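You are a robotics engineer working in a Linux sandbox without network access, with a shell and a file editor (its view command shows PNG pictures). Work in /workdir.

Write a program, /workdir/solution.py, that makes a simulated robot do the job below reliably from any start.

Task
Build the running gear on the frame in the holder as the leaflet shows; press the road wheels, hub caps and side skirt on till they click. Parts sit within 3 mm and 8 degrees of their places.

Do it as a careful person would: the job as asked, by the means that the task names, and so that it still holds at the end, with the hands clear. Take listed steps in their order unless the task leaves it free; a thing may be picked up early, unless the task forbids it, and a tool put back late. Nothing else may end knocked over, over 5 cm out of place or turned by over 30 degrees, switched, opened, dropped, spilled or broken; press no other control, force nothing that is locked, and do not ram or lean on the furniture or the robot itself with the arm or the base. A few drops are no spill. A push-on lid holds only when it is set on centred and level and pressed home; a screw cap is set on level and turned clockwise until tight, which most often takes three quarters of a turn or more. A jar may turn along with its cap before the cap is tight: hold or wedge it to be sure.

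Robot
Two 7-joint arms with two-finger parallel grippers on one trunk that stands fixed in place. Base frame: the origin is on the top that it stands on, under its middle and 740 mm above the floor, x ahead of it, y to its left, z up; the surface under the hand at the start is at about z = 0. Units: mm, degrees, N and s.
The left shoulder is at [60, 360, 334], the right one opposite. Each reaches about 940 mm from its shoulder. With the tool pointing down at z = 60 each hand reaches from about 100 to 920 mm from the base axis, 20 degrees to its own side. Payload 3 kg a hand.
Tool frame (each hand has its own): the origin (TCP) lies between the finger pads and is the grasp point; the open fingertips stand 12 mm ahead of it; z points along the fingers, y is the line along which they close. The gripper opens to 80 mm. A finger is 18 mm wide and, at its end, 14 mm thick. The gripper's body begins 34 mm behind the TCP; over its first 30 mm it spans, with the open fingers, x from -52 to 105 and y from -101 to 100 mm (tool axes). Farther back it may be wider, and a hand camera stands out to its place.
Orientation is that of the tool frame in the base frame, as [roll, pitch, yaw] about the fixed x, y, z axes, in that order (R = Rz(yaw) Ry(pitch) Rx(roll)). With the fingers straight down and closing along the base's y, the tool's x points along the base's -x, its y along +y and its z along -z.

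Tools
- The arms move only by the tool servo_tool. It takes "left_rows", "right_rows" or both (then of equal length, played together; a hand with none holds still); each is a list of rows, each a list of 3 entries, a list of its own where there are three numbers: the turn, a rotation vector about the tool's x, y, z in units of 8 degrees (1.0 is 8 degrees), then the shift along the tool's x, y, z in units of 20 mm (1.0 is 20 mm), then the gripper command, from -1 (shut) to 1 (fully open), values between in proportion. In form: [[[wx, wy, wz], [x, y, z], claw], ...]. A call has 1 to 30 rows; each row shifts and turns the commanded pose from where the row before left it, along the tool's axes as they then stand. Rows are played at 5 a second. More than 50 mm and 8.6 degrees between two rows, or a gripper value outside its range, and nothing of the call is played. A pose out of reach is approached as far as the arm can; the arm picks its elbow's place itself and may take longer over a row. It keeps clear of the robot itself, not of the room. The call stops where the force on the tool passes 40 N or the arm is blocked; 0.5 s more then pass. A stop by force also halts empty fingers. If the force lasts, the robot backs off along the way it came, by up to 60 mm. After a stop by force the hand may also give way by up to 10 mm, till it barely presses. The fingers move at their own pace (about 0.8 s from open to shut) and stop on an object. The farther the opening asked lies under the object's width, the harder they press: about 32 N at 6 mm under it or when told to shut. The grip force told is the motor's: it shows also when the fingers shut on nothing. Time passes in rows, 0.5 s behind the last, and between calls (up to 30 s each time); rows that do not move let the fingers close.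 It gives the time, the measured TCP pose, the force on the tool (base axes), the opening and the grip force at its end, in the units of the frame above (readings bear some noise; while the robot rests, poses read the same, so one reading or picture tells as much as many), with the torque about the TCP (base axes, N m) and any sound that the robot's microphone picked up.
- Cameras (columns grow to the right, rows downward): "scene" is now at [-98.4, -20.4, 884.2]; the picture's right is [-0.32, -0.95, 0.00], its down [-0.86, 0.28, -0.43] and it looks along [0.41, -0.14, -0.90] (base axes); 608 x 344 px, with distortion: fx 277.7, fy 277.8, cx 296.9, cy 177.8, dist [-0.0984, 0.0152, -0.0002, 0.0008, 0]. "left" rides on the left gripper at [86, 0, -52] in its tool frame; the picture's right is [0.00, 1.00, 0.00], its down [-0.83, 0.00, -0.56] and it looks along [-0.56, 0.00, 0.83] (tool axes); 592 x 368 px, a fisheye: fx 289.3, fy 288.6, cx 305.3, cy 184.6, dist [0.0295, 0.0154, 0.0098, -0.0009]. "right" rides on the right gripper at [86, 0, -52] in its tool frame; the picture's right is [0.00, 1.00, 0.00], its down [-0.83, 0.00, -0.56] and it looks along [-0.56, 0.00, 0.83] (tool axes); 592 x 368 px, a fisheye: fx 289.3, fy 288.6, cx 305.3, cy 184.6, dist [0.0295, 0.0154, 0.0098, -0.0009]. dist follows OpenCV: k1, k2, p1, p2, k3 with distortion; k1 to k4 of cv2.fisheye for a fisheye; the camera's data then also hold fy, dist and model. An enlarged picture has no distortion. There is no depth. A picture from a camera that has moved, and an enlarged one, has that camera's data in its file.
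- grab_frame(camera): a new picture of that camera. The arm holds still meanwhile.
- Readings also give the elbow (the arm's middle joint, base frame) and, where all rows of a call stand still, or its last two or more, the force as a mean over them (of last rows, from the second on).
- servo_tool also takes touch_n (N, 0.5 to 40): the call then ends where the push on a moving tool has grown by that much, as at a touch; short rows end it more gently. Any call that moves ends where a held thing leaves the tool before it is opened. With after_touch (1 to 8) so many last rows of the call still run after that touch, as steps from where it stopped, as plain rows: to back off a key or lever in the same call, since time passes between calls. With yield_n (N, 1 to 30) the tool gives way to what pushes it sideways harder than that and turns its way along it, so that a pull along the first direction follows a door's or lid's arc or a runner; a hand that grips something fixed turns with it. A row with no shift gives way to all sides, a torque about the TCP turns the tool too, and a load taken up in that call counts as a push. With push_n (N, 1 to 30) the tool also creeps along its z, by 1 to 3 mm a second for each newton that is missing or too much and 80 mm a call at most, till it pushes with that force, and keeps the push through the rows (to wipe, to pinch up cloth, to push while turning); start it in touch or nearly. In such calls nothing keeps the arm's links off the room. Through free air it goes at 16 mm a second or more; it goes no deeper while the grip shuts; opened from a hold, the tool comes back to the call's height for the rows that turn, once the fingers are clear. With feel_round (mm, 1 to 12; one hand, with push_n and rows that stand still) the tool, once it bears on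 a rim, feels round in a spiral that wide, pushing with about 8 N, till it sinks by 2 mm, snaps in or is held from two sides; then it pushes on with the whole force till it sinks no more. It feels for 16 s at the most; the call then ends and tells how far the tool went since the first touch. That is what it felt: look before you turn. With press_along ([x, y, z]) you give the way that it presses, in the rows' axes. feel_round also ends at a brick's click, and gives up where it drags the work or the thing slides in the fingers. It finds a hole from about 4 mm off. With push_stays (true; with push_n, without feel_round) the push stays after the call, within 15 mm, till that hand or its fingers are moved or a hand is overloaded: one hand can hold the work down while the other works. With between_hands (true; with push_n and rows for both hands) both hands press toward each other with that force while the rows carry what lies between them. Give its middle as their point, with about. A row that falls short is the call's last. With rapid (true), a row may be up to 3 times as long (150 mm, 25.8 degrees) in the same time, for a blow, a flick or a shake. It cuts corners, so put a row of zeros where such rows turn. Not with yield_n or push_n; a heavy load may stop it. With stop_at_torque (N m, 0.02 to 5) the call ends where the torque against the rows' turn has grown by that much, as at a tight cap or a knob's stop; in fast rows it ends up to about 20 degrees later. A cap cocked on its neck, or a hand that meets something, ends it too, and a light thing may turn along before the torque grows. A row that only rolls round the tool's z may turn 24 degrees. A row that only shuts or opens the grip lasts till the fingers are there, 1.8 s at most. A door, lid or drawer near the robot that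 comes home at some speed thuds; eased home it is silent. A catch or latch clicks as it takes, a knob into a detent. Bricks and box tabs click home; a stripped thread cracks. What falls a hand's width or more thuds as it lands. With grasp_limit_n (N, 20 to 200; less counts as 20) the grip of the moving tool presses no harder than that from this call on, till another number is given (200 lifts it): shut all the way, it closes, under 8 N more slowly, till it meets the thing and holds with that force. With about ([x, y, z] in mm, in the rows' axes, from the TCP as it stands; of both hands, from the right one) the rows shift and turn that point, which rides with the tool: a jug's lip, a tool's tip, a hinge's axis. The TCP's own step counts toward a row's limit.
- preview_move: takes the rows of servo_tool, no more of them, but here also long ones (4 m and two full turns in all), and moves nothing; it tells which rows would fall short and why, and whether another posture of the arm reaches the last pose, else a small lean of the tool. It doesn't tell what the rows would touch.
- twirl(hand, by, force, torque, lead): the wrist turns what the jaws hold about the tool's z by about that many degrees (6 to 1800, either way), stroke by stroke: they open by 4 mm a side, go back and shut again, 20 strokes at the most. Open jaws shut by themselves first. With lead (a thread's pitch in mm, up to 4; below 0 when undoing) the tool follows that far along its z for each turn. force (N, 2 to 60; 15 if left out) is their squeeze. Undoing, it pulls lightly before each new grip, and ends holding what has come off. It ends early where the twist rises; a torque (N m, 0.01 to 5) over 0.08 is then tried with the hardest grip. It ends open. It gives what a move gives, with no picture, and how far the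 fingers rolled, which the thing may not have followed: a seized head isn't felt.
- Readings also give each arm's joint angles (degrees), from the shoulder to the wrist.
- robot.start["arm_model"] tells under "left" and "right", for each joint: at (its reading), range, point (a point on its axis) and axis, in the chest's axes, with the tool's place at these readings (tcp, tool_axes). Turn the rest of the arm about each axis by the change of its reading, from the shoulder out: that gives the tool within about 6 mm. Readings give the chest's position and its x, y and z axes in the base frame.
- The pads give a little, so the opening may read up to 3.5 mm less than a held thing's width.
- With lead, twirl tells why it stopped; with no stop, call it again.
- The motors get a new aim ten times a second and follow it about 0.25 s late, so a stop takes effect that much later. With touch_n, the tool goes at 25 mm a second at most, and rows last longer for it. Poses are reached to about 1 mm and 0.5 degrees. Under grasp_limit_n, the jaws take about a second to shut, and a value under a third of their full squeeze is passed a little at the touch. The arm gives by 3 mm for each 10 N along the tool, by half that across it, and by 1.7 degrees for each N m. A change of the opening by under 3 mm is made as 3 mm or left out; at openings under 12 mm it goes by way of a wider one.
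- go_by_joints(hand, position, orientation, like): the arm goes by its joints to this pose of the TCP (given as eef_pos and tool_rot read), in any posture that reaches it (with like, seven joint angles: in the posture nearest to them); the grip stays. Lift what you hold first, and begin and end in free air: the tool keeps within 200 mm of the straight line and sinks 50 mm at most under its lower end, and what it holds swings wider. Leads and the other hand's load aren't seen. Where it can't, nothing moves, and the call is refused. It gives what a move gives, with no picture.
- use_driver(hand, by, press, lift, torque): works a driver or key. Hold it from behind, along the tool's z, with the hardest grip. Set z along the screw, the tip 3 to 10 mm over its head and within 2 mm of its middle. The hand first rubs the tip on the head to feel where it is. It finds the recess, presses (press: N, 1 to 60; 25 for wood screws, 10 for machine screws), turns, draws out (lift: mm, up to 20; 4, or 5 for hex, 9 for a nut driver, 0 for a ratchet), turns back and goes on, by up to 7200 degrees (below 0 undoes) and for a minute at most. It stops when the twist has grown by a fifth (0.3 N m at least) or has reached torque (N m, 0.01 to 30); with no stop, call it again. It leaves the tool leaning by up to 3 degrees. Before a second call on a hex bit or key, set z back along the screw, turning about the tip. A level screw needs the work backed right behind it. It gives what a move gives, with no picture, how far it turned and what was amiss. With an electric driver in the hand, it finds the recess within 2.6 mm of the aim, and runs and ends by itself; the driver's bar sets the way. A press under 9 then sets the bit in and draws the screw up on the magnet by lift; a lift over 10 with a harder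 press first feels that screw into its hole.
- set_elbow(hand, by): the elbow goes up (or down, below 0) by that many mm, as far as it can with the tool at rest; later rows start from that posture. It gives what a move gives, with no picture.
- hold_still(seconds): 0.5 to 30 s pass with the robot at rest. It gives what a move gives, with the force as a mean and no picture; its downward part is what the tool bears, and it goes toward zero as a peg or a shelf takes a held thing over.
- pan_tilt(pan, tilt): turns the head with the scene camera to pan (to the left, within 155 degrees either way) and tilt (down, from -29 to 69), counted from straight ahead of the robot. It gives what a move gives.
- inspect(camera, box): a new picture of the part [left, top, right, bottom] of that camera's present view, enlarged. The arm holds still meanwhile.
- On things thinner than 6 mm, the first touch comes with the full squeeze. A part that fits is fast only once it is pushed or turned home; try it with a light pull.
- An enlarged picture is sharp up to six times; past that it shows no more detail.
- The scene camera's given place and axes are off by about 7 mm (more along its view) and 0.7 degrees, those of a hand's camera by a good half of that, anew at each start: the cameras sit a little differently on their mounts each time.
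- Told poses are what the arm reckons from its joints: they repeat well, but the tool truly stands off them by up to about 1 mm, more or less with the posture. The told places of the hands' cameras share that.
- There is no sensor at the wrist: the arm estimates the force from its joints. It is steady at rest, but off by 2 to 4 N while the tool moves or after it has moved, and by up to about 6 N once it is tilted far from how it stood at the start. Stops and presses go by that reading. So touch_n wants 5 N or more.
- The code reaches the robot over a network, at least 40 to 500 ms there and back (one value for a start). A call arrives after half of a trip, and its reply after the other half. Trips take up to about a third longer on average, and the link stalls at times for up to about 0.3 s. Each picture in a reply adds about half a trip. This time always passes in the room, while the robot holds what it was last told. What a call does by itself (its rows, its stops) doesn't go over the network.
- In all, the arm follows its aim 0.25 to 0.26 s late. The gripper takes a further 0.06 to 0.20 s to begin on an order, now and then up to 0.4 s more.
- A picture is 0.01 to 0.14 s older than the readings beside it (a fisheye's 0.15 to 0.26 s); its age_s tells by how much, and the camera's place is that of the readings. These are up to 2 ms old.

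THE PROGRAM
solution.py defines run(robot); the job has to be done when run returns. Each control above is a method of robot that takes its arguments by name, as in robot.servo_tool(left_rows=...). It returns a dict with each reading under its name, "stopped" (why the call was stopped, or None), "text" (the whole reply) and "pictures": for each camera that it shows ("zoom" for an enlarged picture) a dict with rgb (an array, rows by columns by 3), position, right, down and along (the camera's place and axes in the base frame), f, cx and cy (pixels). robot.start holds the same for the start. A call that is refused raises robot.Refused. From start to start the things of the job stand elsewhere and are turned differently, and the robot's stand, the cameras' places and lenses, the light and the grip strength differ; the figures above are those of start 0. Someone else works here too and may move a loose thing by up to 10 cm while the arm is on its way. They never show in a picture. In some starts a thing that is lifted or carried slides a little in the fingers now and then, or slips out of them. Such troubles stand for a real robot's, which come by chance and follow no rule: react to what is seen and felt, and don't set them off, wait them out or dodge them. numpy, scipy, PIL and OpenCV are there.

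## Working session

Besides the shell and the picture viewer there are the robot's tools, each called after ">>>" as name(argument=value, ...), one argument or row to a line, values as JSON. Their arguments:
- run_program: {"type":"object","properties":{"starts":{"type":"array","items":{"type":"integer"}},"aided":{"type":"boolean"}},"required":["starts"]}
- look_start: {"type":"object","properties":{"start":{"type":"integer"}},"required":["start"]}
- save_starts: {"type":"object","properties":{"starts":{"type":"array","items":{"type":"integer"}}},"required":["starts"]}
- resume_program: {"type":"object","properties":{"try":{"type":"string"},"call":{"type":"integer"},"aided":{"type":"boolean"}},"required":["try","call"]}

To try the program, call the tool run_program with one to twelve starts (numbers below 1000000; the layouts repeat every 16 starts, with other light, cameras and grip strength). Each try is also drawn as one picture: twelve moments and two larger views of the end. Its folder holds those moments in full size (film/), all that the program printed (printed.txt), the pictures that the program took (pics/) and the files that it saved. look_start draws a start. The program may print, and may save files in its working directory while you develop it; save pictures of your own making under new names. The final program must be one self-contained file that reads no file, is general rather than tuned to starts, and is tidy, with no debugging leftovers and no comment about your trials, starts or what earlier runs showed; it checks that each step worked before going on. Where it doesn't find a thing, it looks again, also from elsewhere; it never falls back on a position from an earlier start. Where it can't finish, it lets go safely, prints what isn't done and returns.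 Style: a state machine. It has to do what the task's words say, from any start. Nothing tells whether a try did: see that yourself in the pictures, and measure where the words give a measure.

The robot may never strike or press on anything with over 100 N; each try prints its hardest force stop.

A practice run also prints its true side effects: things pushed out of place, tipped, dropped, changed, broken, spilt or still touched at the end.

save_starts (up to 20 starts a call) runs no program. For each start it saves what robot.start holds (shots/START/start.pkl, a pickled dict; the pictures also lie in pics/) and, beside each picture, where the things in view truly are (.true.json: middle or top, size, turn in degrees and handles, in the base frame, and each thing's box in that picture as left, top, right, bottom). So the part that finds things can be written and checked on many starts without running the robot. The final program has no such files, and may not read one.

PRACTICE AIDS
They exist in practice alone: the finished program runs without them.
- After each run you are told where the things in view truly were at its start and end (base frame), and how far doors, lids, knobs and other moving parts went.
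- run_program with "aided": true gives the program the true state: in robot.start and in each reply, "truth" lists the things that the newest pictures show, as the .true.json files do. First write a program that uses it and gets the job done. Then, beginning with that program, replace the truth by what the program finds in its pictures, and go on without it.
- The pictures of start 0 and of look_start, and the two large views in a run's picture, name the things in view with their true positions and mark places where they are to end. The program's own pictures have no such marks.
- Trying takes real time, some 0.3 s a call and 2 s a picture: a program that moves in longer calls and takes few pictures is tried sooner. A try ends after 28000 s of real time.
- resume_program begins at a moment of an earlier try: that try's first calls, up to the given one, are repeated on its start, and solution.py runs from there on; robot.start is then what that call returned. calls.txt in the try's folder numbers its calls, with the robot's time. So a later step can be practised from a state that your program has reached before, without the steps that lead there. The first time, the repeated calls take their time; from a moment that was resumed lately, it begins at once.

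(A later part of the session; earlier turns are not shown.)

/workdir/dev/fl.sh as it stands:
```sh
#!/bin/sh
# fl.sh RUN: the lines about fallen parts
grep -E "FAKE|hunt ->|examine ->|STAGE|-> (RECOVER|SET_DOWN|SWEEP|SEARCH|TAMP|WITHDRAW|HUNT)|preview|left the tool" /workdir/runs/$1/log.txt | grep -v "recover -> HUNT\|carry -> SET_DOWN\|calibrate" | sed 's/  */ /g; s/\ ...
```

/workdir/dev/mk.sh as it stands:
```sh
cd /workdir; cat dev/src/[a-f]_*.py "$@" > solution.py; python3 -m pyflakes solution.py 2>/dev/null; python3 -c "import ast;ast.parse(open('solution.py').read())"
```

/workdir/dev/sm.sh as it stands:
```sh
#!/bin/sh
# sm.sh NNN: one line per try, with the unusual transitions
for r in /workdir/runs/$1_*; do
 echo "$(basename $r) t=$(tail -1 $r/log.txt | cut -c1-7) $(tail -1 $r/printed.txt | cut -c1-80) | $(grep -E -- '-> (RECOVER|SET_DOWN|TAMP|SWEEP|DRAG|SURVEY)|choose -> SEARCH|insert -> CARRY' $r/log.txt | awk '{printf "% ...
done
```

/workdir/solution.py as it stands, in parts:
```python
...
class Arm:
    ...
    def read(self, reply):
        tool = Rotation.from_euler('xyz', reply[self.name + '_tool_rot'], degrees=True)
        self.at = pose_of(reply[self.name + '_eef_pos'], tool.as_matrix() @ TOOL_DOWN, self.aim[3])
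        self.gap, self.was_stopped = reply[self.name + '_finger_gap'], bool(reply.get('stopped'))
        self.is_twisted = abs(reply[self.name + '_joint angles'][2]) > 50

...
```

>>> run_program(
  starts=[8005,8008,8009,8010,8011,8012],
  aided=true,
)

```text
start 8005: the program ran to its end; ended at 724 s after 434 calls; force stops 0; side effects: none; picture: runs/053_start8005/film.png
truly, at the start (base frame, mm): smooth idler middle [444.0, 389.0, 14.0], turned -92.0 degrees; toothed sprocket middle [364.0, -421.0, 14.0], turned -120.0 degrees; moulded track middle [231.0, -29.0, 11.0], turned -76.0 degrees; big road wheel middle [322.0, 321.0, 14.0], turned -92.0 degrees; big road wheel middle [402.0, 318.0, 14.0], turned -92.0 degrees; big road wheel middle [482.0, 315.0, 14.0], turned -92.0 degrees; big road wheel middle [296.0, -298.0, 14.0], turned -120.0 degrees; big road wheel middle [365.0, -339.0, 14.0], turned -120.0 degrees; big road wheel middle [435.0, -379.0, 14.0], turned -120.0 degrees; hub cap middle [364.0, 392.0, 11.0], turned -92.0 degrees; side skirt middle [464.0, -3.0, 6.0], turned -84.0 degrees; leaflet middle [644.0, -6.0, 133.0], turned -91.0 degrees; blue kitting tray middle [403.0, 354.0, 7.0], turned -92.0 degrees; track side frame middle [380.0, -10.0, 25.0], turned -90.0 degrees; red tape gun middle [158.0, 704.0, 29.0], turned 10.0 degrees
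truly, at the end (base frame, mm): smooth idler middle [381.0, 128.0, 23.0], turned -112.0 degrees; toothed sprocket middle [381.0, -149.0, 23.0], turned -107.0 degrees; moulded track middle [375.0, -11.0, 23.0], turned -90.0 degrees; big road wheel middle [369.0, -30.0, 23.0], turned -92.0 degrees; big road wheel middle [369.0, 10.0, 23.0], turned -92.0 degrees; big road wheel middle [369.0, -110.0, 23.0], turned 177.0 degrees; big road wheel middle [369.0, -70.0, 23.0], turned -120.0 degrees; big road wheel middle [369.0, 50.0, 23.0], turned -120.0 degrees; big road wheel middle [369.0, 90.0, 23.0], turned -104.0 degrees; hub cap middle [381.0, 129.0, 37.0], turned -93.0 degrees; hub cap middle [381.0, -149.0, 37.0], turned -90.0 degrees; side skirt middle [400.0, -10.0, 38.0], turned -90.0 degrees; blue kitting tray middle [403.0, 354.0, 7.0], turned -92.0 degrees; blue kitting tray middle [347.0, -370.0, 7.0], turned -120.0 degrees
The running gear is complete.

start 8008: the program ran to its end; ended at 1126 s after 524 calls; force stops 0; side effects: none; picture: runs/053_start8008/film.png
truly, at the start (base frame, mm): smooth idler middle [339.0, 373.0, 14.0], turned -83.0 degrees; toothed sprocket middle [324.0, -377.0, 14.0], turned -101.0 degrees; moulded track middle [233.0, 3.0, 11.0], turned -92.0 degrees; big road wheel middle [229.0, 287.0, 14.0], turned -83.0 degrees; big road wheel middle [309.0, 297.0, 14.0], turned -83.0 degrees; big road wheel middle [388.0, 307.0, 14.0], turned -83.0 degrees; big road wheel middle [221.0, -283.0, 14.0], turned -101.0 degrees; big road wheel middle [299.0, -298.0, 14.0], turned -101.0 degrees; big road wheel middle [378.0, -314.0, 14.0], turned -101.0 degrees; hub cap middle [260.0, 364.0, 11.0],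 turned -83.0 degrees; side skirt middle [478.0, 73.0, 6.0], turned -94.0 degrees; leaflet middle [642.0, -15.0, 133.0], turned -92.0 degrees; blue kitting tray middle [304.0, 333.0, 7.0], turned -83.0 degrees; track side frame middle [380.0, -10.0, 25.0], turned -90.0 degrees; red tape gun middle [158.0, 704.0, 29.0], turned 10.0 degrees
truly, at the end (base frame, mm): smooth idler middle [381.0, 128.0, 23.0], turned -82.0 degrees; toothed sprocket middle [381.0, -149.0, 23.0], turned -96.0 degrees; moulded track middle [375.0, -10.0, 23.0], turned -90.0 degrees; big road wheel middle [369.0, -110.0, 23.0], turned -128.0 degrees; big road wheel middle [369.0, 90.0, 23.0], turned -65.0 degrees; big road wheel middle [369.0, 10.0, 23.0], turned -80.0 degrees; big road wheel middle [369.0, -70.0, 23.0], turned -73.0 degrees; big road wheel middle [369.0, -30.0, 23.0], turned -103.0 degrees; big road wheel middle [369.0, 50.0, 23.0], turned -103.0 degrees; hub cap middle [381.0, 129.0, 37.0], turned -134.0 degrees; hub cap middle [381.0, -149.0, 37.0], turned -44.0 degrees; side skirt middle [400.0, -10.0, 38.0], turned -90.0 degrees
The running gear is complete.

start 8009: the program ran to its end; ended at 698 s after 404 calls; force stops 0; side effects: none; picture: runs/053_start8009/film.png
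truly, at the start (base frame, mm): smooth idler middle [356.0, 362.0, 14.0], turned -69.0 degrees; toothed sprocket middle [408.0, -406.0, 14.0], turned -92.0 degrees; moulded track middle [230.0, -55.0, 11.0], turned -92.0 degrees; big road wheel middle [271.0, 251.0, 14.0], turned -69.0 degrees; big road wheel middle [346.0, 280.0, 14.0], turned -69.0 degrees; big road wheel middle [420.0, 309.0, 14.0], turned -69.0 degrees; big road wheel middle [291.0, -330.0, 14.0], turned -92.0 degrees; big road wheel middle [371.0, -333.0, 14.0], turned -92.0 degrees; big road wheel middle [451.0, -335.0, 14.0], turned -92.0 degrees; hub cap middle [282.0, 332.0, 11.0], turned -69.0 degrees; side skirt middle [495.0, 37.0, 6.0], turned 88.0 degrees; leaflet middle [650.0, -41.0, 133.0], turned -90.0 degrees; track side frame middle [380.0, -10.0, 25.0], turned -90.0 degrees; blue kitting tray middle [332.0, 313.0, 7.0], turned -69.0 degrees; red tape gun middle [158.0, 704.0, 29.0], turned 10.0 degrees
truly, at the end (base frame, mm): smooth idler middle [381.0, 129.0, 23.0], turned -69.0 degrees; toothed sprocket middle [381.0, -148.0, 23.0], turned -95.0 degrees; moulded track middle [374.0, -8.0, 23.0], turned -90.0 degrees; big road wheel middle [369.0, -70.0, 23.0], turned -73.0 degrees; big road wheel middle [369.0, 50.0, 23.0], turned -69.0 degrees; big road wheel middle [369.0, 90.0, 23.0], turned -55.0 degrees; big road wheel middle [369.0, -110.0, 23.0], turned -108.0 degrees; big road wheel middle [369.0, 10.0, 23.0], turned -92.0 degrees; big road wheel middle [369.0, -30.0, 23.0], turned -92.0 degrees; hub cap middle [381.0, 129.0, 37.0], turned -73.0 degrees; hub cap middle [381.0, -149.0, 37.0], turned -122.0 degrees; side skirt middle [400.0, -10.0, 38.0], turned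 -90.0 degrees; blue kitting tray middle [370.0, -369.0, 7.0], turned -92.0 degrees
The running gear is complete.

start 8010: the program ran to its end; ended at 639 s after 377 calls; force stops 0; side effects: none; picture: runs/053_start8010/film.png
truly, at the start (base frame, mm): smooth idler middle [437.0, 356.0, 14.0], turned -100.0 degrees; toothed sprocket middle [315.0, -369.0, 14.0], turned -93.0 degrees; moulded track middle [120.0, 72.0, 9.0], turned 85.0 degrees; big road wheel middle [306.0, 307.0, 14.0], turned -100.0 degrees; big road wheel middle [385.0, 292.0, 14.0], turned -100.0 degrees; big road wheel middle [463.0, 277.0, 14.0], turned -100.0 degrees; big road wheel middle [199.0, -290.0, 14.0], turned -93.0 degrees; big road wheel middle [279.0, -295.0, 14.0], turned -93.0 degrees; big road wheel middle [359.0, -300.0, 14.0], turned -93.0 degrees; hub cap middle [359.0, 370.0, 11.0], turned -100.0 degrees; side skirt middle [427.0, -96.0, 6.0], turned 104.0 degrees; leaflet middle [597.0, -30.0, 133.0], turned -92.0 degrees; blue kitting tray middle [391.0, 327.0, 7.0], turned -100.0 degrees; track side frame middle [330.0, -10.0, 25.0], turned -90.0 degrees; red tape gun middle [108.0, 704.0, 29.0], turned 10.0 degrees
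truly, at the end (base frame, mm): smooth idler middle [331.0, 128.0, 23.0], turned -101.0 degrees; toothed sprocket middle [331.0, -149.0, 23.0], turned -96.0 degrees; moulded track middle [324.0, -9.0, 23.0], turned -90.0 degrees; big road wheel middle [319.0, -70.0, 23.0], turned -103.0 degrees; big road wheel middle [319.0, 50.0, 23.0], turned -101.0 degrees; big road wheel middle [319.0, 90.0, 23.0], turned -86.0 degrees; big road wheel middle [319.0, -110.0, 23.0], turned -63.0 degrees; big road wheel middle [319.0, -30.0, 23.0], turned -93.0 degrees; big road wheel middle [319.0, 10.0, 23.0], turned -94.0 degrees; hub cap middle [331.0, 129.0, 37.0], turned -104.0 degrees; hub cap middle [331.0, -149.0, 37.0], turned -35.0 degrees; side skirt middle [350.0, -10.0, 38.0], turned -90.0 degrees; blue kitting tray middle [391.0, 327.0, 7.0], turned -100.0 degrees
The running gear is complete.

start 8011: the program ran to its end; ended at 575 s after 344 calls; force stops 0; side effects: none; picture: runs/053_start8011/film.png
truly, at the start (base frame, mm): smooth idler middle [395.0, 376.0, 14.0], turned -85.0 degrees; toothed sprocket middle [443.0, -406.0, 14.0], turned -101.0 degrees; moulded track middle [191.0, 50.0, 10.0], turned -88.0 degrees; big road wheel middle [281.0, 294.0, 14.0], turned -85.0 degrees; big road wheel middle [361.0, 301.0, 14.0], turned -85.0 degrees; big road wheel middle [441.0, 307.0, 14.0], turned -85.0 degrees; big road wheel middle [340.0, -311.0, 14.0], turned -101.0 degrees; big road wheel middle [418.0, -327.0, 14.0], turned -101.0 degrees; big road wheel middle [497.0, -343.0, 14.0], turned -101.0 degrees; hub cap middle [315.0, 369.0, 11.0], turned -85.0 degrees; hub cap middle [365.0, -390.0, 11.0], turned -101.0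 degrees; side skirt middle [488.0, -75.0, 6.0], turned -93.0 degrees; leaflet middle [639.0, 7.0, 133.0], turned -92.0 degrees; track side frame middle [380.0, -10.0, 25.0], turned -90.0 degrees; blue kitting tray middle [358.0, 336.0, 7.0], turned -85.0 degrees
truly, at the end (base frame, mm): smooth idler middle [382.0, 129.0, 23.0], turned -85.0 degrees; toothed sprocket middle [381.0, -148.0, 23.0], turned -96.0 degrees; moulded track middle [374.0, -9.0, 23.0], turned -90.0 degrees; big road wheel middle [369.0, -110.0, 23.0], turned -100.0 degrees; big road wheel middle [369.0, 10.0, 23.0], turned -84.0 degrees; big road wheel middle [369.0, 50.0, 23.0], turned -83.0 degrees; big road wheel middle [369.0, -70.0, 23.0], turned -103.0 degrees; big road wheel middle [369.0, 90.0, 23.0], turned -95.0 degrees; big road wheel middle [369.0, -30.0, 23.0], turned -103.0 degrees; hub cap middle [381.0, -149.0, 37.0], turned -84.0 degrees; hub cap middle [381.0, 129.0, 37.0], turned -103.0 degrees; side skirt middle [400.0, -10.0, 38.0], turned -90.0 degrees; blue kitting tray middle [411.0, -363.0, 7.0], turned -101.0 degrees; blue kitting tray middle [358.0, 336.0, 7.0], turned -85.0 degrees
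The running gear is complete.

start 8012: the program ran to its end; ended at 774 s after 417 calls; force stops 0; side effects: none; picture: runs/053_start8012/film.png
truly, at the start (base frame, mm): smooth idler middle [401.0, 451.0, 14.0], turned -94.0 degrees; toothed sprocket middle [395.0, -309.0, 14.0], turned -105.0 degrees; moulded track middle [266.0, 112.0, 11.0], turned -90.0 degrees; big road wheel middle [276.0, 388.0, 14.0], turned -94.0 degrees; big road wheel middle [356.0, 382.0, 14.0], turned -94.0 degrees; big road wheel middle [435.0, 377.0, 14.0], turned -94.0 degrees; big road wheel middle [297.0, -209.0, 14.0], turned -105.0 degrees; big road wheel middle [375.0, -229.0, 14.0], turned -105.0 degrees; big road wheel middle [452.0, -249.0, 14.0], turned -105.0 degrees; hub cap middle [321.0, 457.0, 11.0], turned -94.0 degrees; hub cap middle [318.0, -288.0, 11.0], turned -105.0 degrees; side skirt middle [502.0, 18.0, 6.0], turned -85.0 degrees; blue kitting tray middle [358.0, 418.0, 7.0], turned -94.0 degrees; leaflet middle [649.0, 82.0, 133.0], turned -89.0 degrees; track side frame middle [380.0, 90.0, 25.0], turned -90.0 degrees; red tape gun middle [158.0, 804.0, 29.0], turned 10.0 degrees
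truly, at the end (base frame, mm): smooth idler middle [381.0, 229.0, 23.0], turned -94.0 degrees; toothed sprocket middle [381.0, -49.0, 23.0], turned -93.0 degrees; moulded track middle [374.0, 91.0, 23.0], turned -90.0 degrees; big road wheel middle [369.0, -10.0, 23.0], turned -108.0 degrees; big road wheel middle [369.0, 150.0, 23.0], turned -94.0 degrees; big road wheel middle [369.0, 110.0, 23.0], turned -94.0 degrees; big road wheel middle [369.0, 30.0, 23.0], turned -105.0 degrees; big road wheel middle [369.0, 190.0, 23.0], turned -89.0 degrees; big road wheel middle [369.0, 70.0, 23.0], turned -106.0 degrees; hub cap middle [381.0, 229.0, 37.0], turned -99.0 degrees; hub cap middle [381.0, -49.0, 37.0], turned -105.0 degrees; side skirt middle [400.0, 90.0, 38.0], turned -90.0 degrees; blue kitting tray middle [358.0, 418.0, 7.0], turned -94.0 degrees
The running gear is complete.
```

```bash
cd /workdir; sh dev/sm.sh 053; sh dev/fl.sh 053_start8008 190 | head -50
```

```text
053_start8005 t= 723.9  The running gear is complete. | 479:choose>DRAG 568:carry>SET_DOWN 634:carry>SET_DOWN  feel=1 tw=2 lim=0 prev=0
053_start8008 t=1125.2  The running gear is complete. | 656:search>SWEEP 858:search>SWEEP 983:carry>SET_DOWN 1040:carry>SET_DOWN  feel=2 tw=3 lim=0 prev=1
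053_start8009 t= 697.7  The running gear is complete. | 457:carry>SET_DOWN 572:choose>DRAG 602:carry>SET_DOWN 658:choose>TAMP  feel=0 tw=2 lim=0 prev=9
053_start8010 t= 639.0  The running gear is complete. | 292:carry>SET_DOWN 525:carry>SET_DOWN 583:choose>TAMP  feel=0 tw=0 lim=0 prev=0
053_start8011 t= 574.6  The running gear is complete. | 469:choose>DRAG 528:choose>TAMP  feel=0 tw=7 lim=0 prev=0
053_start8012 t= 773.6  The running gear is complete. | 470:carry>SET_DOWN 599:choose>DRAG 697:grasp>RECOVER  feel=1 tw=0 lim=0 prev=0
 preview right hand would fall short: row 6 (row 6: the arm would meet the other arm; short by 39 mm and 2 degrees; another posture of the arm reaches the last pose)
 FAKE drop from [401 -26 83 90 0 0 ]
 515 #310-315 hunt -> EXAMINE [396 -10 13 3 ] [399 -40 13 3 ] [396 18 13 -3 ] [478 72 2 -3.9]
 527 #315-321 examine -> EXAMINE 
 565 #321-327 examine -> EXAMINE 
 608 #327-335 examine -> EXAMINE 
 636 #335-341 examine -> EXAMINE 
 636 #341-341 examine -> SEARCH 
 656 #341-346 search -> SWEEP 
 724 #346-372 sweep -> HUNT 
 731 #372-377 hunt -> EXAMINE [396 -10 13 3 ] [399 -40 13 3 ] [396 18 13 -3 ] [478 72 2 -3.9]
 743 #377-383 examine -> EXAMINE 
 773 #383-389 examine -> EXAMINE 
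 809 #389-397 examine -> EXAMINE 
 839 #397-403 examine -> EXAMINE 
 839 #403-403 examine -> SEARCH 
 858 #403-408 search -> SWEEP 
 927 #408-434 sweep -> HUNT 
 933 #434-439 hunt -> EXAMINE [396 -10 13 -3 ] [399 -40 13 3 ] [396 18 13 -3 ] [478 72 2 -3.9]
 945 #439-445 examine -> CHOOSE side skirt [390 -12 25 -0 0 -0.1] tilt 90
 971 #445-448 choose -> APPROACH side skirt STAGE right part [390 -12 25 -0.1] start [390 -12 53 89 0 0 ] open 50 room 9 end [260 -10 39 90 0 -25 ] tilt 90>65
 992 #454-460 set_down -> HUNT at [260 -10 74 89 0 -24.8] gap 42 tw 0
 997 #460-465 hunt -> EXAMINE [259 -8 2 0 ] [259 -38 2 0 ] [259 21 2 0 ] [272 -10 15 -0 ]
1010 #465-471 examine -> CHOOSE side skirt [261 -9 1 179 0 0.1] tilt 0
1010 #471-472 choose -> APPROACH side skirt STAGE right part [261 -9 1 179.9] start [261 -9 14 89 0 0 ] open 50 room 16 end [250 -10 15 65 0 0 ] tilt 0>0
1125 #523-524 inspect -> WITHDRAW at [399 380 450 -90 0 0.1] gap 42 tw 0
```

```bash
cd /workdir; cp -r dev/src dev/src_v7; cat dev/src/a_geometry.py dev/src/b_vision.py
```

```text
"""Builds the running gear of a model tank on the side frame in its holder.

The order is the leaflet's: road wheels, idler and sprocket, hub caps, track, side skirt.
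Units are mm, degrees and N. A pose is (x, y, z, yaw, pitch, roll) in the base frame.
A part's origin is the middle of its underside. The frame's origin lies on the table under
its middle, with y toward its front and x toward its posts.
"""
from collections import Counter
from dataclasses import dataclass, replace
from enum import Enum, auto
from functools import cache
from itertools import islice, product, starmap

import cv2
import numpy as np
from scipy.linalg import null_space
from scipy.spatial.transform import Rotation


# ------------------------------------------------------------------ geometry

def pose(x=0.0, y=0.0, z=0.0, yaw=0.0, pitch=0.0, roll=0.0):
    return np.array([x, y, z, yaw, pitch, roll], float)


def rotation(at):
    return Rotation.from_euler('ZYX', at[3:], degrees=True).as_matrix()


def wrapped(angle, period=360.0):
    return (angle + period / 2) % period - period / 2


def pose_of(position, matrix, near_yaw):
    yaw, pitch, roll = Rotation.from_matrix(matrix).as_euler('ZYX', degrees=True)
    return pose(*position, near_yaw + wrapped(yaw - near_yaw), pitch, roll)


def to_base(at, points):
    return np.asarray(points, float) @ rotation(at).T + at[:3]


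def to_local(at, points):
    return (np.asarray(points, float) - at[:3]) @ rotation(at)


def composed(first, second):
    """The base pose of what stands at `second` as seen from `first`."""
    matrix = rotation(first) @ rotation(second)
    return pose_of(to_base(first, second[:3]), matrix, first[3] + second[3])


def inverted(at):
    return pose_of(to_local(at, np.zeros(3)), rotation(at).T, -at[3])


def at_height(at, z):
    return pose(at[0], at[1], z, *at[3:])


def apart(first, second):
    return float(np.hypot(first[0] - second[0], first[1] - second[1]))


# A contour is an array of rows (x, y, nx, ny): points with their outward normals.

def circle(radius, centre=(0, 0), count=48, between=(0, 360)):
    angles = np.radians(between[0] + (np.arange(count) + 0.5) / count * (between[1] - between[0]))
    normals = np.column_stack([np.cos(angles), np.sin(angles)])
    return np.hstack([centre + radius * normals, normals])


def segment(start, end, spacing):
    """A straight side; its outside lies to the right of the way from start to end."""
    start, way = np.asarray(start, float), np.subtract(end, start)
    length = np.hypot(*way)
    count = max(2, round(length / spacing))
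    points = start + (np.arange(count)[:, None] + 0.5) / count * way
    return np.hstack([points, np.tile([way[1] / length, -way[0] / length], (count, 1))])


def rectangle(half_x, half_y, spacing):
    corners = [(half_x, -half_y), (half_x, half_y), (-half_x, half_y), (-half_x, -half_y)]
    return np.vstack([segment(corners[i - 1], corners[i], spacing) for i in range(4)])


def belt(pulleys, spacing):
    """The taut loop round circles (x, y, radius) that are listed anticlockwise."""
    headings = []
    for (x0, y0, r0), (x1, y1, r1) in zip(pulleys, pulleys[1:] + pulleys[:1]):
        spread = np.arccos((r0 - r1) / np.hypot(x1 - x0, y1 - y0))
        headings.append(np.arctan2(y1 - y0, x1 - x0) - spread)
    pieces = []
    for i, (x, y, radius) in enumerate(pulleys):
        wrap = (headings[i] - headings[i - 1]) % (2 * np.pi)
        between = np.degrees([headings[i - 1], headings[i - 1] + wrap])
        pieces.append(circle(radius, (x, y), max(1, round(2 * wrap * radius / spacing)), between))
        normal = np.array([np.cos(headings[i]), np.sin(headings[i])])
        x1, y1, r1 = pulleys[(i + 1) % len(pulleys)]
        pieces.append(segment((x, y) + radius * normal, (x1, y1) + r1 * normal, spacing))
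    return np.vstack(pieces)


def hollow(contour):
    return contour * [1, 1, -1, -1]


def grown(contour, by):
    return np.hstack([contour[:, :2] + by * contour[:, 2:], contour[:, 2:]])


def raised(contour, z):
    return np.column_stack([contour[:, :2], np.broadcast_to(z, len(contour))])


# ------------------------------------------------------------------ pictures

# Shades are pairs (log R/G, log B/G): a middle and a width, with the plate balanced to PLATE_SHADE.
PLATE_SHADE = np.array([0.05, -0.15])
SHADES = {
    'tan': ((0.06, -0.24), 0.10),
    'olive': ((-0.19, -0.29), 0.14),
    'steel': ((-0.03, 0.05), 0.14),
    'blue': ((-0.40, 0.62), 0.25),
    'red': ((0.55, 0.10), (0.25, 0.8)),
}
DEEPEST_SHADE = (0.55, 0.62)


class View:
    """A picture with its camera, corrected by that camera's mount error and colour cast."""

    def __init__(self, picture, mount=np.zeros(6), cast=np.zeros(2)):
        self.picture, self.cast, self.channels = picture, cast, {}
        self.colour = cv2.GaussianBlur(picture['rgb'].astype(np.float32), (0, 0), 0.6)
        self.size = np.array(self.colour.shape[1::-1])
        self.focal = np.array([picture['f'], picture.get('fy', picture['f'])])
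        self.centre = np.array([picture['cx'], picture['cy']])
        self.remount(mount)

    def remount(self, mount):
        axes = np.array([self.picture[name] for name in ('right', 'down', 'along')], float)
        self.origin = self.picture['position'] + mount[:3] @ axes
        self.axes = rotation(mount) @ axes

    def project(self, points):
        """Pixels of base points; those behind the lens land far outside the picture."""
        x, y, z = np.moveaxis((points - self.origin) @ self.axes.T, -1, 0)
        lens = self.picture.get('dist')
        if self.picture.get('model') == 'fisheye':
            radius = np.hypot(x, y) + 1e-9
            angle = np.minimum(np.arctan2(radius, z), 1.5)
            gain = angle * np.polyval([*lens[::-1], 1], angle ** 2) / radius
            u, v = x * gain, y * gain
        else:
            u, v = x / np.maximum(z, 1e-3), y / np.maximum(z, 1e-3)
            if lens is not None:
                k1, k2, p1, p2, k3 = lens
                square = np.minimum(u * u + v * v, 3.0)
                gain = np.polyval([k3, k2, k1, 1], square)
                u, v = (u * gain + 2 * p1 * u * v + p2 * (square + 2 * u * u),
                        v * gain + 2 * p2 * u * v + p1 * (square + 2 * v * v))
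        return np.stack([u, v], -1) * self.focal + self.centre

    def shows(self, pixels, margin=4):
        return ((pixels > margin) & (pixels < self.size - 1 - margin)).all(-1)

    def shade(self):
        logs = np.log(cv2.GaussianBlur(self.colour, (0, 0), 0.8) + 6)
        return logs[..., [0, 2]] - logs[..., [1]] - self.cast.astype(np.float32)

    def channel(self, name):
        """An image that drops by about 1 where one leaves a region of that name.

        The one named 'any' has three layers, and changes by about 1 at any clear edge.
        """
        if name not in self.channels:
            if name in SHADES:
                middle, width = SHADES[name]
                offset = (np.minimum(self.shade(), DEEPEST_SHADE) - middle) / width
                image = np.exp(-0.5 * (offset ** 2).sum(-1))
            elif name == 'any':
                image = np.log(self.colour + 6) / 0.5
            else:
                image = np.log(self.colour.mean(-1) + 6) / (0.35 if name == 'light' else -0.35)
            self.channels[name] = image.astype(np.float32)
        return self.channels[name]

    @staticmethod
    def sample(image, pixels):
        pixels = np.clip(pixels, -1e4, 1e4).astype(np.float32)
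        return cv2.remap(image, pixels, None, cv2.INTER_LINEAR, borderMode=cv2.BORDER_REPLICATE)

    def plan(self, name, area, z, step):
        """A channel as seen from straight above over area (x0, x1, y0, y1) at height z."""
        x, y = np.meshgrid(np.arange(*area[:2], step), np.arange(*area[2:], step), indexing='ij')
        pixels = self.project(np.stack([x, y, np.full(x.shape, z)], -1))
        return self.sample(self.channel(name), pixels), self.shows(pixels), np.stack([x, y], -1)


class Change:
    """What a fixed camera's views show now and didn't show earlier, but for some known balls."""

    def __init__(self, views, earlier_views, balls):
        self.pairs, self.balls, self.origin = list(zip(views, earlier_views)), balls, views[0].origin

    def plan(self, name, area, z, step):
        total, count = 0, 0
        for now, earlier in self.pairs:
            image, shown, places = now.plan(name, area, z, step)
            total, count = total + shown * (image - earlier.plan(name, area, z, step)[0]), count + shown
        for middle, radius in self.balls:
            total[np.linalg.norm(places - along_ray(self, middle, z)[:2], axis=-1) < radius] = 0
        return np.maximum(total / np.maximum(count, 1), 0).astype(np.float32), count > 0, places


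def along_ray(view, point, z):
    """The point at the height z that the view shows in the same place."""
    return point + (point - view.origin) * (z - point[2]) / (point[2] - view.origin[2])


@dataclass
class Edge:
    """A level contour of a part, swept along a convex profile of (outward, height) corners.

    It shows from above, or from below if it faces down. A crease lies between a top and a wall,
    and shows only where the wall faces the eye. The slack is how true it is to the real part.
    """
    channel: str
    contour: np.ndarray
    profile: tuple
    is_crease: bool = False
    facing: int = 1
    slack: float = 0.12

    def seen_from(self, eye):
        """The points that show, in the part's frame, with the ways along the edge and outward."""
        out, z = np.array(self.profile, float).T
        toward = ((eye[:2] - self.contour[:, :2]) * self.contour[:, 2:]).sum(1)
        corner = np.argmax((out - toward[:, None]) / np.maximum(eye[2] - z, 1), axis=1)
        shown = (toward > 0.2 * eye[2]) | (not self.is_crease)
        shown &= self.facing * (eye[2] - z[0]) > 0.2 * np.linalg.norm(eye)
        points = raised(grown(self.contour, out[corner, None]), z[corner])[shown]
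        outward = raised(self.contour[shown, 2:], 0.0)
        return points, np.cross(outward, [0, 0, 1]), outward


class Silhouette(Edge):
    """The outline of a convex body, from whichever side it is seen."""

    def seen_from(self, eye):
        corners = np.vstack([raised(grown(self.contour, out), z) for out, z in self.profile])
        ahead = (corners - eye).mean(0, keepdims=True)
        spots = (corners - eye) @ null_space(ahead) / ((corners - eye) @ ahead.T)
        ring = cv2.convexHull(spots.astype(np.float32), returnPoints=False)[:, 0]
        ring = np.append(ring, ring[0])
        run = np.cumsum(np.linalg.norm(spots[ring] - spots[np.roll(ring, 1)], axis=1))
        marks = np.linspace(0, run[-1], len(self.contour), endpoint=False)
        points = np.column_stack([np.interp(marks, run, values) for values in corners[ring].T])
        return points, np.roll(points, 1, 0) - np.roll(points, -1, 0), points - corners.mean(0)


class Tracing:
    """Where a picture shows one edge of a part that is taken to stand at a given pose."""

    def __init__(self, view, edge, at):
        points, along, outward = edge.seen_from(to_local(at, view.origin))
        shown = view.shows(view.project(to_base(at, points)))
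        self.view, self.edge, self.points = view, edge, points[shown]
        along, outward = (view.project(to_base(at, self.points + 0.1 * way[shown])) - self.pixels(at)
                          for way in (along, outward))
        self.along = along / np.linalg.norm(along, axis=1, keepdims=True)
        normals = self.along[:, ::-1] * [1, -1]
        self.normals = normals * np.sign((normals * outward).sum(1, keepdims=True))
        self.scale = view.focal[0] / np.linalg.norm(to_base(at, self.points) - view.origin, axis=1)

    def pixels(self, at):
        return self.view.project(to_base(at, self.points))

    def contrast(self, pixels, span):
        """How much the channel drops across the edge at each of the pixels, from 0 to 1."""
        image, step = self.view.channel(self.edge.channel), (self.normals * span[:, None])[:, None]
        drop = self.view.sample(image, pixels - step) - self.view.sample(image, pixels + step)
        return np.clip(np.linalg.norm(drop, axis=-1) if image.ndim == 3 else drop, 0, 1)

    def follow(self, at, reach):
        """Finds the sharpest fitting edge within reach (mm) of each point."""
        start, limit = self.pixels(at), np.maximum(reach * self.scale, 1.6)
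        offsets = np.arange(-np.ceil(limit.max()) - 1.5, np.ceil(limit.max()) + 1.6, 0.5)
        line = start[:, None] + offsets[:, None] * self.normals[:, None]
        colours = sum(self.view.sample(self.view.colour, line + side * self.along[:, None])
                      for side in (-1, 0, 1))
        slope = np.linalg.norm(colours[:, 2:] - colours[:, :-2], axis=-1)
        before, here, after = slope[:, :-2], slope[:, 1:-1], slope[:, 2:]
        offsets, line = offsets[2:-2], line[:, 2:-2]
        contrast = self.contrast(line, np.clip(0.3 * self.scale, 1.7, 3.0))
        nearness = np.clip(1.5 - np.abs(offsets) / limit[:, None], 0, 1)
        worth = (here >= before) & (here > after) & (nearness > 0.5)
        worth = worth * contrast * nearness * np.sqrt(here)
        best = np.arange(len(start)), worth.argmax(1)
        bend = np.minimum(before - 2 * here + after, -1e-6)[best]
        offset = offsets[best[1]] + 0.25 * np.clip((before - after)[best] / bend, -1, 1)
        self.targets = start + offset[:, None] * self.normals
        self.trust = (worth[best] > 0) * np.clip(4 * contrast[best] - 0.6, 0, 1)
        return self

    def misfit(self, at):
        """The distance of each point from its edge, in units of the expected error."""
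        miss = ((self.pixels(at) - self.targets) * self.normals).sum(1)
        return miss / np.hypot(0.35, self.edge.slack * self.scale)


def tracings(view, edges, at):
    every = (Tracing(view, edge, at) for edge in edges)
    return [tracing for tracing in every if len(tracing.points)]


def best_shift(view, edges, at, span):
    """The pose within span (mm) of `at`, at its height and turn, where the edges fit best."""
    ticks, step = np.linspace(-span, span, 21, retstep=True)
    shifts = np.stack(np.meshgrid(ticks, ticks, [0.0]), -1).reshape(-1, 3)
    score = -1e-3 * np.linalg.norm(shifts, axis=1)
    for tracing in tracings(view, edges, at):
        pixels = view.project(to_base(at, tracing.points)[:, None] + shifts)
        score += tracing.contrast(pixels, np.maximum(0.7 * step * tracing.scale, 1.5)).sum(0)
    return at + pose(*shifts[np.argmax(score)])


def adjust(views, edges, prior, spread, span, reaches, arrange=lambda values: values):
    """Fits values, which `arrange` turns into a pose, so that the edges meet the pictures.

    Each picture is first searched within span (mm); then the edges are followed within each
    of the reaches in turn. Values with a spread of 0 stay at their prior. Returns the values,
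    the share of the points in view that lie on an edge, and the share that is in view.
    """
    values, free = np.array(prior, float), np.flatnonzero(spread)
    weight = 1 / np.square(np.asarray(spread, float)[free])
    for reach in reaches:
        at, traced = arrange(values), []
        for view in views:
            start = best_shift(view, edges, at, span) if span else at
            traced += [tracing.follow(start, reach) for tracing in tracings(view, edges, start)]
        if not traced:
            return values, 0.0, 0.0

        def misfits(trial):
            trial_at = arrange(trial)
            return np.concatenate([tracing.misfit(trial_at) for tracing in traced])

        misfit, trust = misfits(values), np.concatenate([tracing.trust for tracing in traced])
        nudges = 0.01 * np.eye(len(values))[free]
        slopes = np.column_stack([(misfits(values + nudge) - misfit) / 0.01 for nudge in nudges])
        change = np.zeros(len(free))
        for tolerance in np.geomspace(5 * (reach + span), 2.5, 8):
            say = trust / (1 + ((misfit + slopes @ change) / tolerance) ** 2) ** 2
            weighted = slopes.T * say * min(1, 30 / len(say))
            pull = weighted @ misfit + weight * (values - prior)[free]
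            change = -np.linalg.solve(weighted @ slopes + np.diag(weight), pull)
        values[free] += change
        span = 0
    arrange(values)
    support = np.mean(trust * (np.abs(misfit + slopes @ change) < 2.5))
    return values, support, len(trust) / len(views) / sum(len(edge.contour) for edge in edges)
```

```bash
cd /workdir; sh dev/mk.sh; wc -l solution.py; grep -nE "open\(|pickle|truth|_l\(|FAKE|print\(" solution.py; python3 - <<'E'
import ast,re
src=open('/workdir/solution.py').read()
t=ast.parse(src)
names=[n.name for n in ast.walk(t) if isinstance(n,(ast.FunctionDef,ast.ClassDef))]
names+=[x.id for n in t.body if isinstance(n,ast.Assign) for tg in n.targets for x in ast.walk(tg) if isinstance(x,ast.Name)]
for n in t.body:
    if isinstance(n,(ast.Import,ast.ImportFrom)): names+=[(a.asname or a.name) for a in n.names]
print([n for n in set(names) if len(re.findall(r'\b'+n+r'\b',src))<2])
E
```

```text
1861 solution.py
615:def shows_print(view, at):
1323:                print(f'The step {state.name} broke off: {fault}')
1331:        print('Not done: ' + ', '.join(undone) if undone else 'The running gear is complete.')
1704:        if seat.kind is SKIRT and not shows_print(view, composed(arm.at, self.held)):
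['turn_over', 'drag', 'examine', 'release', 'check', 'tamp', 'search', 'grasp', 'survey', 'hook', 'choose', '__post_init__', 'hunt', 'insert', 'recover', 'withdraw', 'align', 'carry', 'sweep']
```

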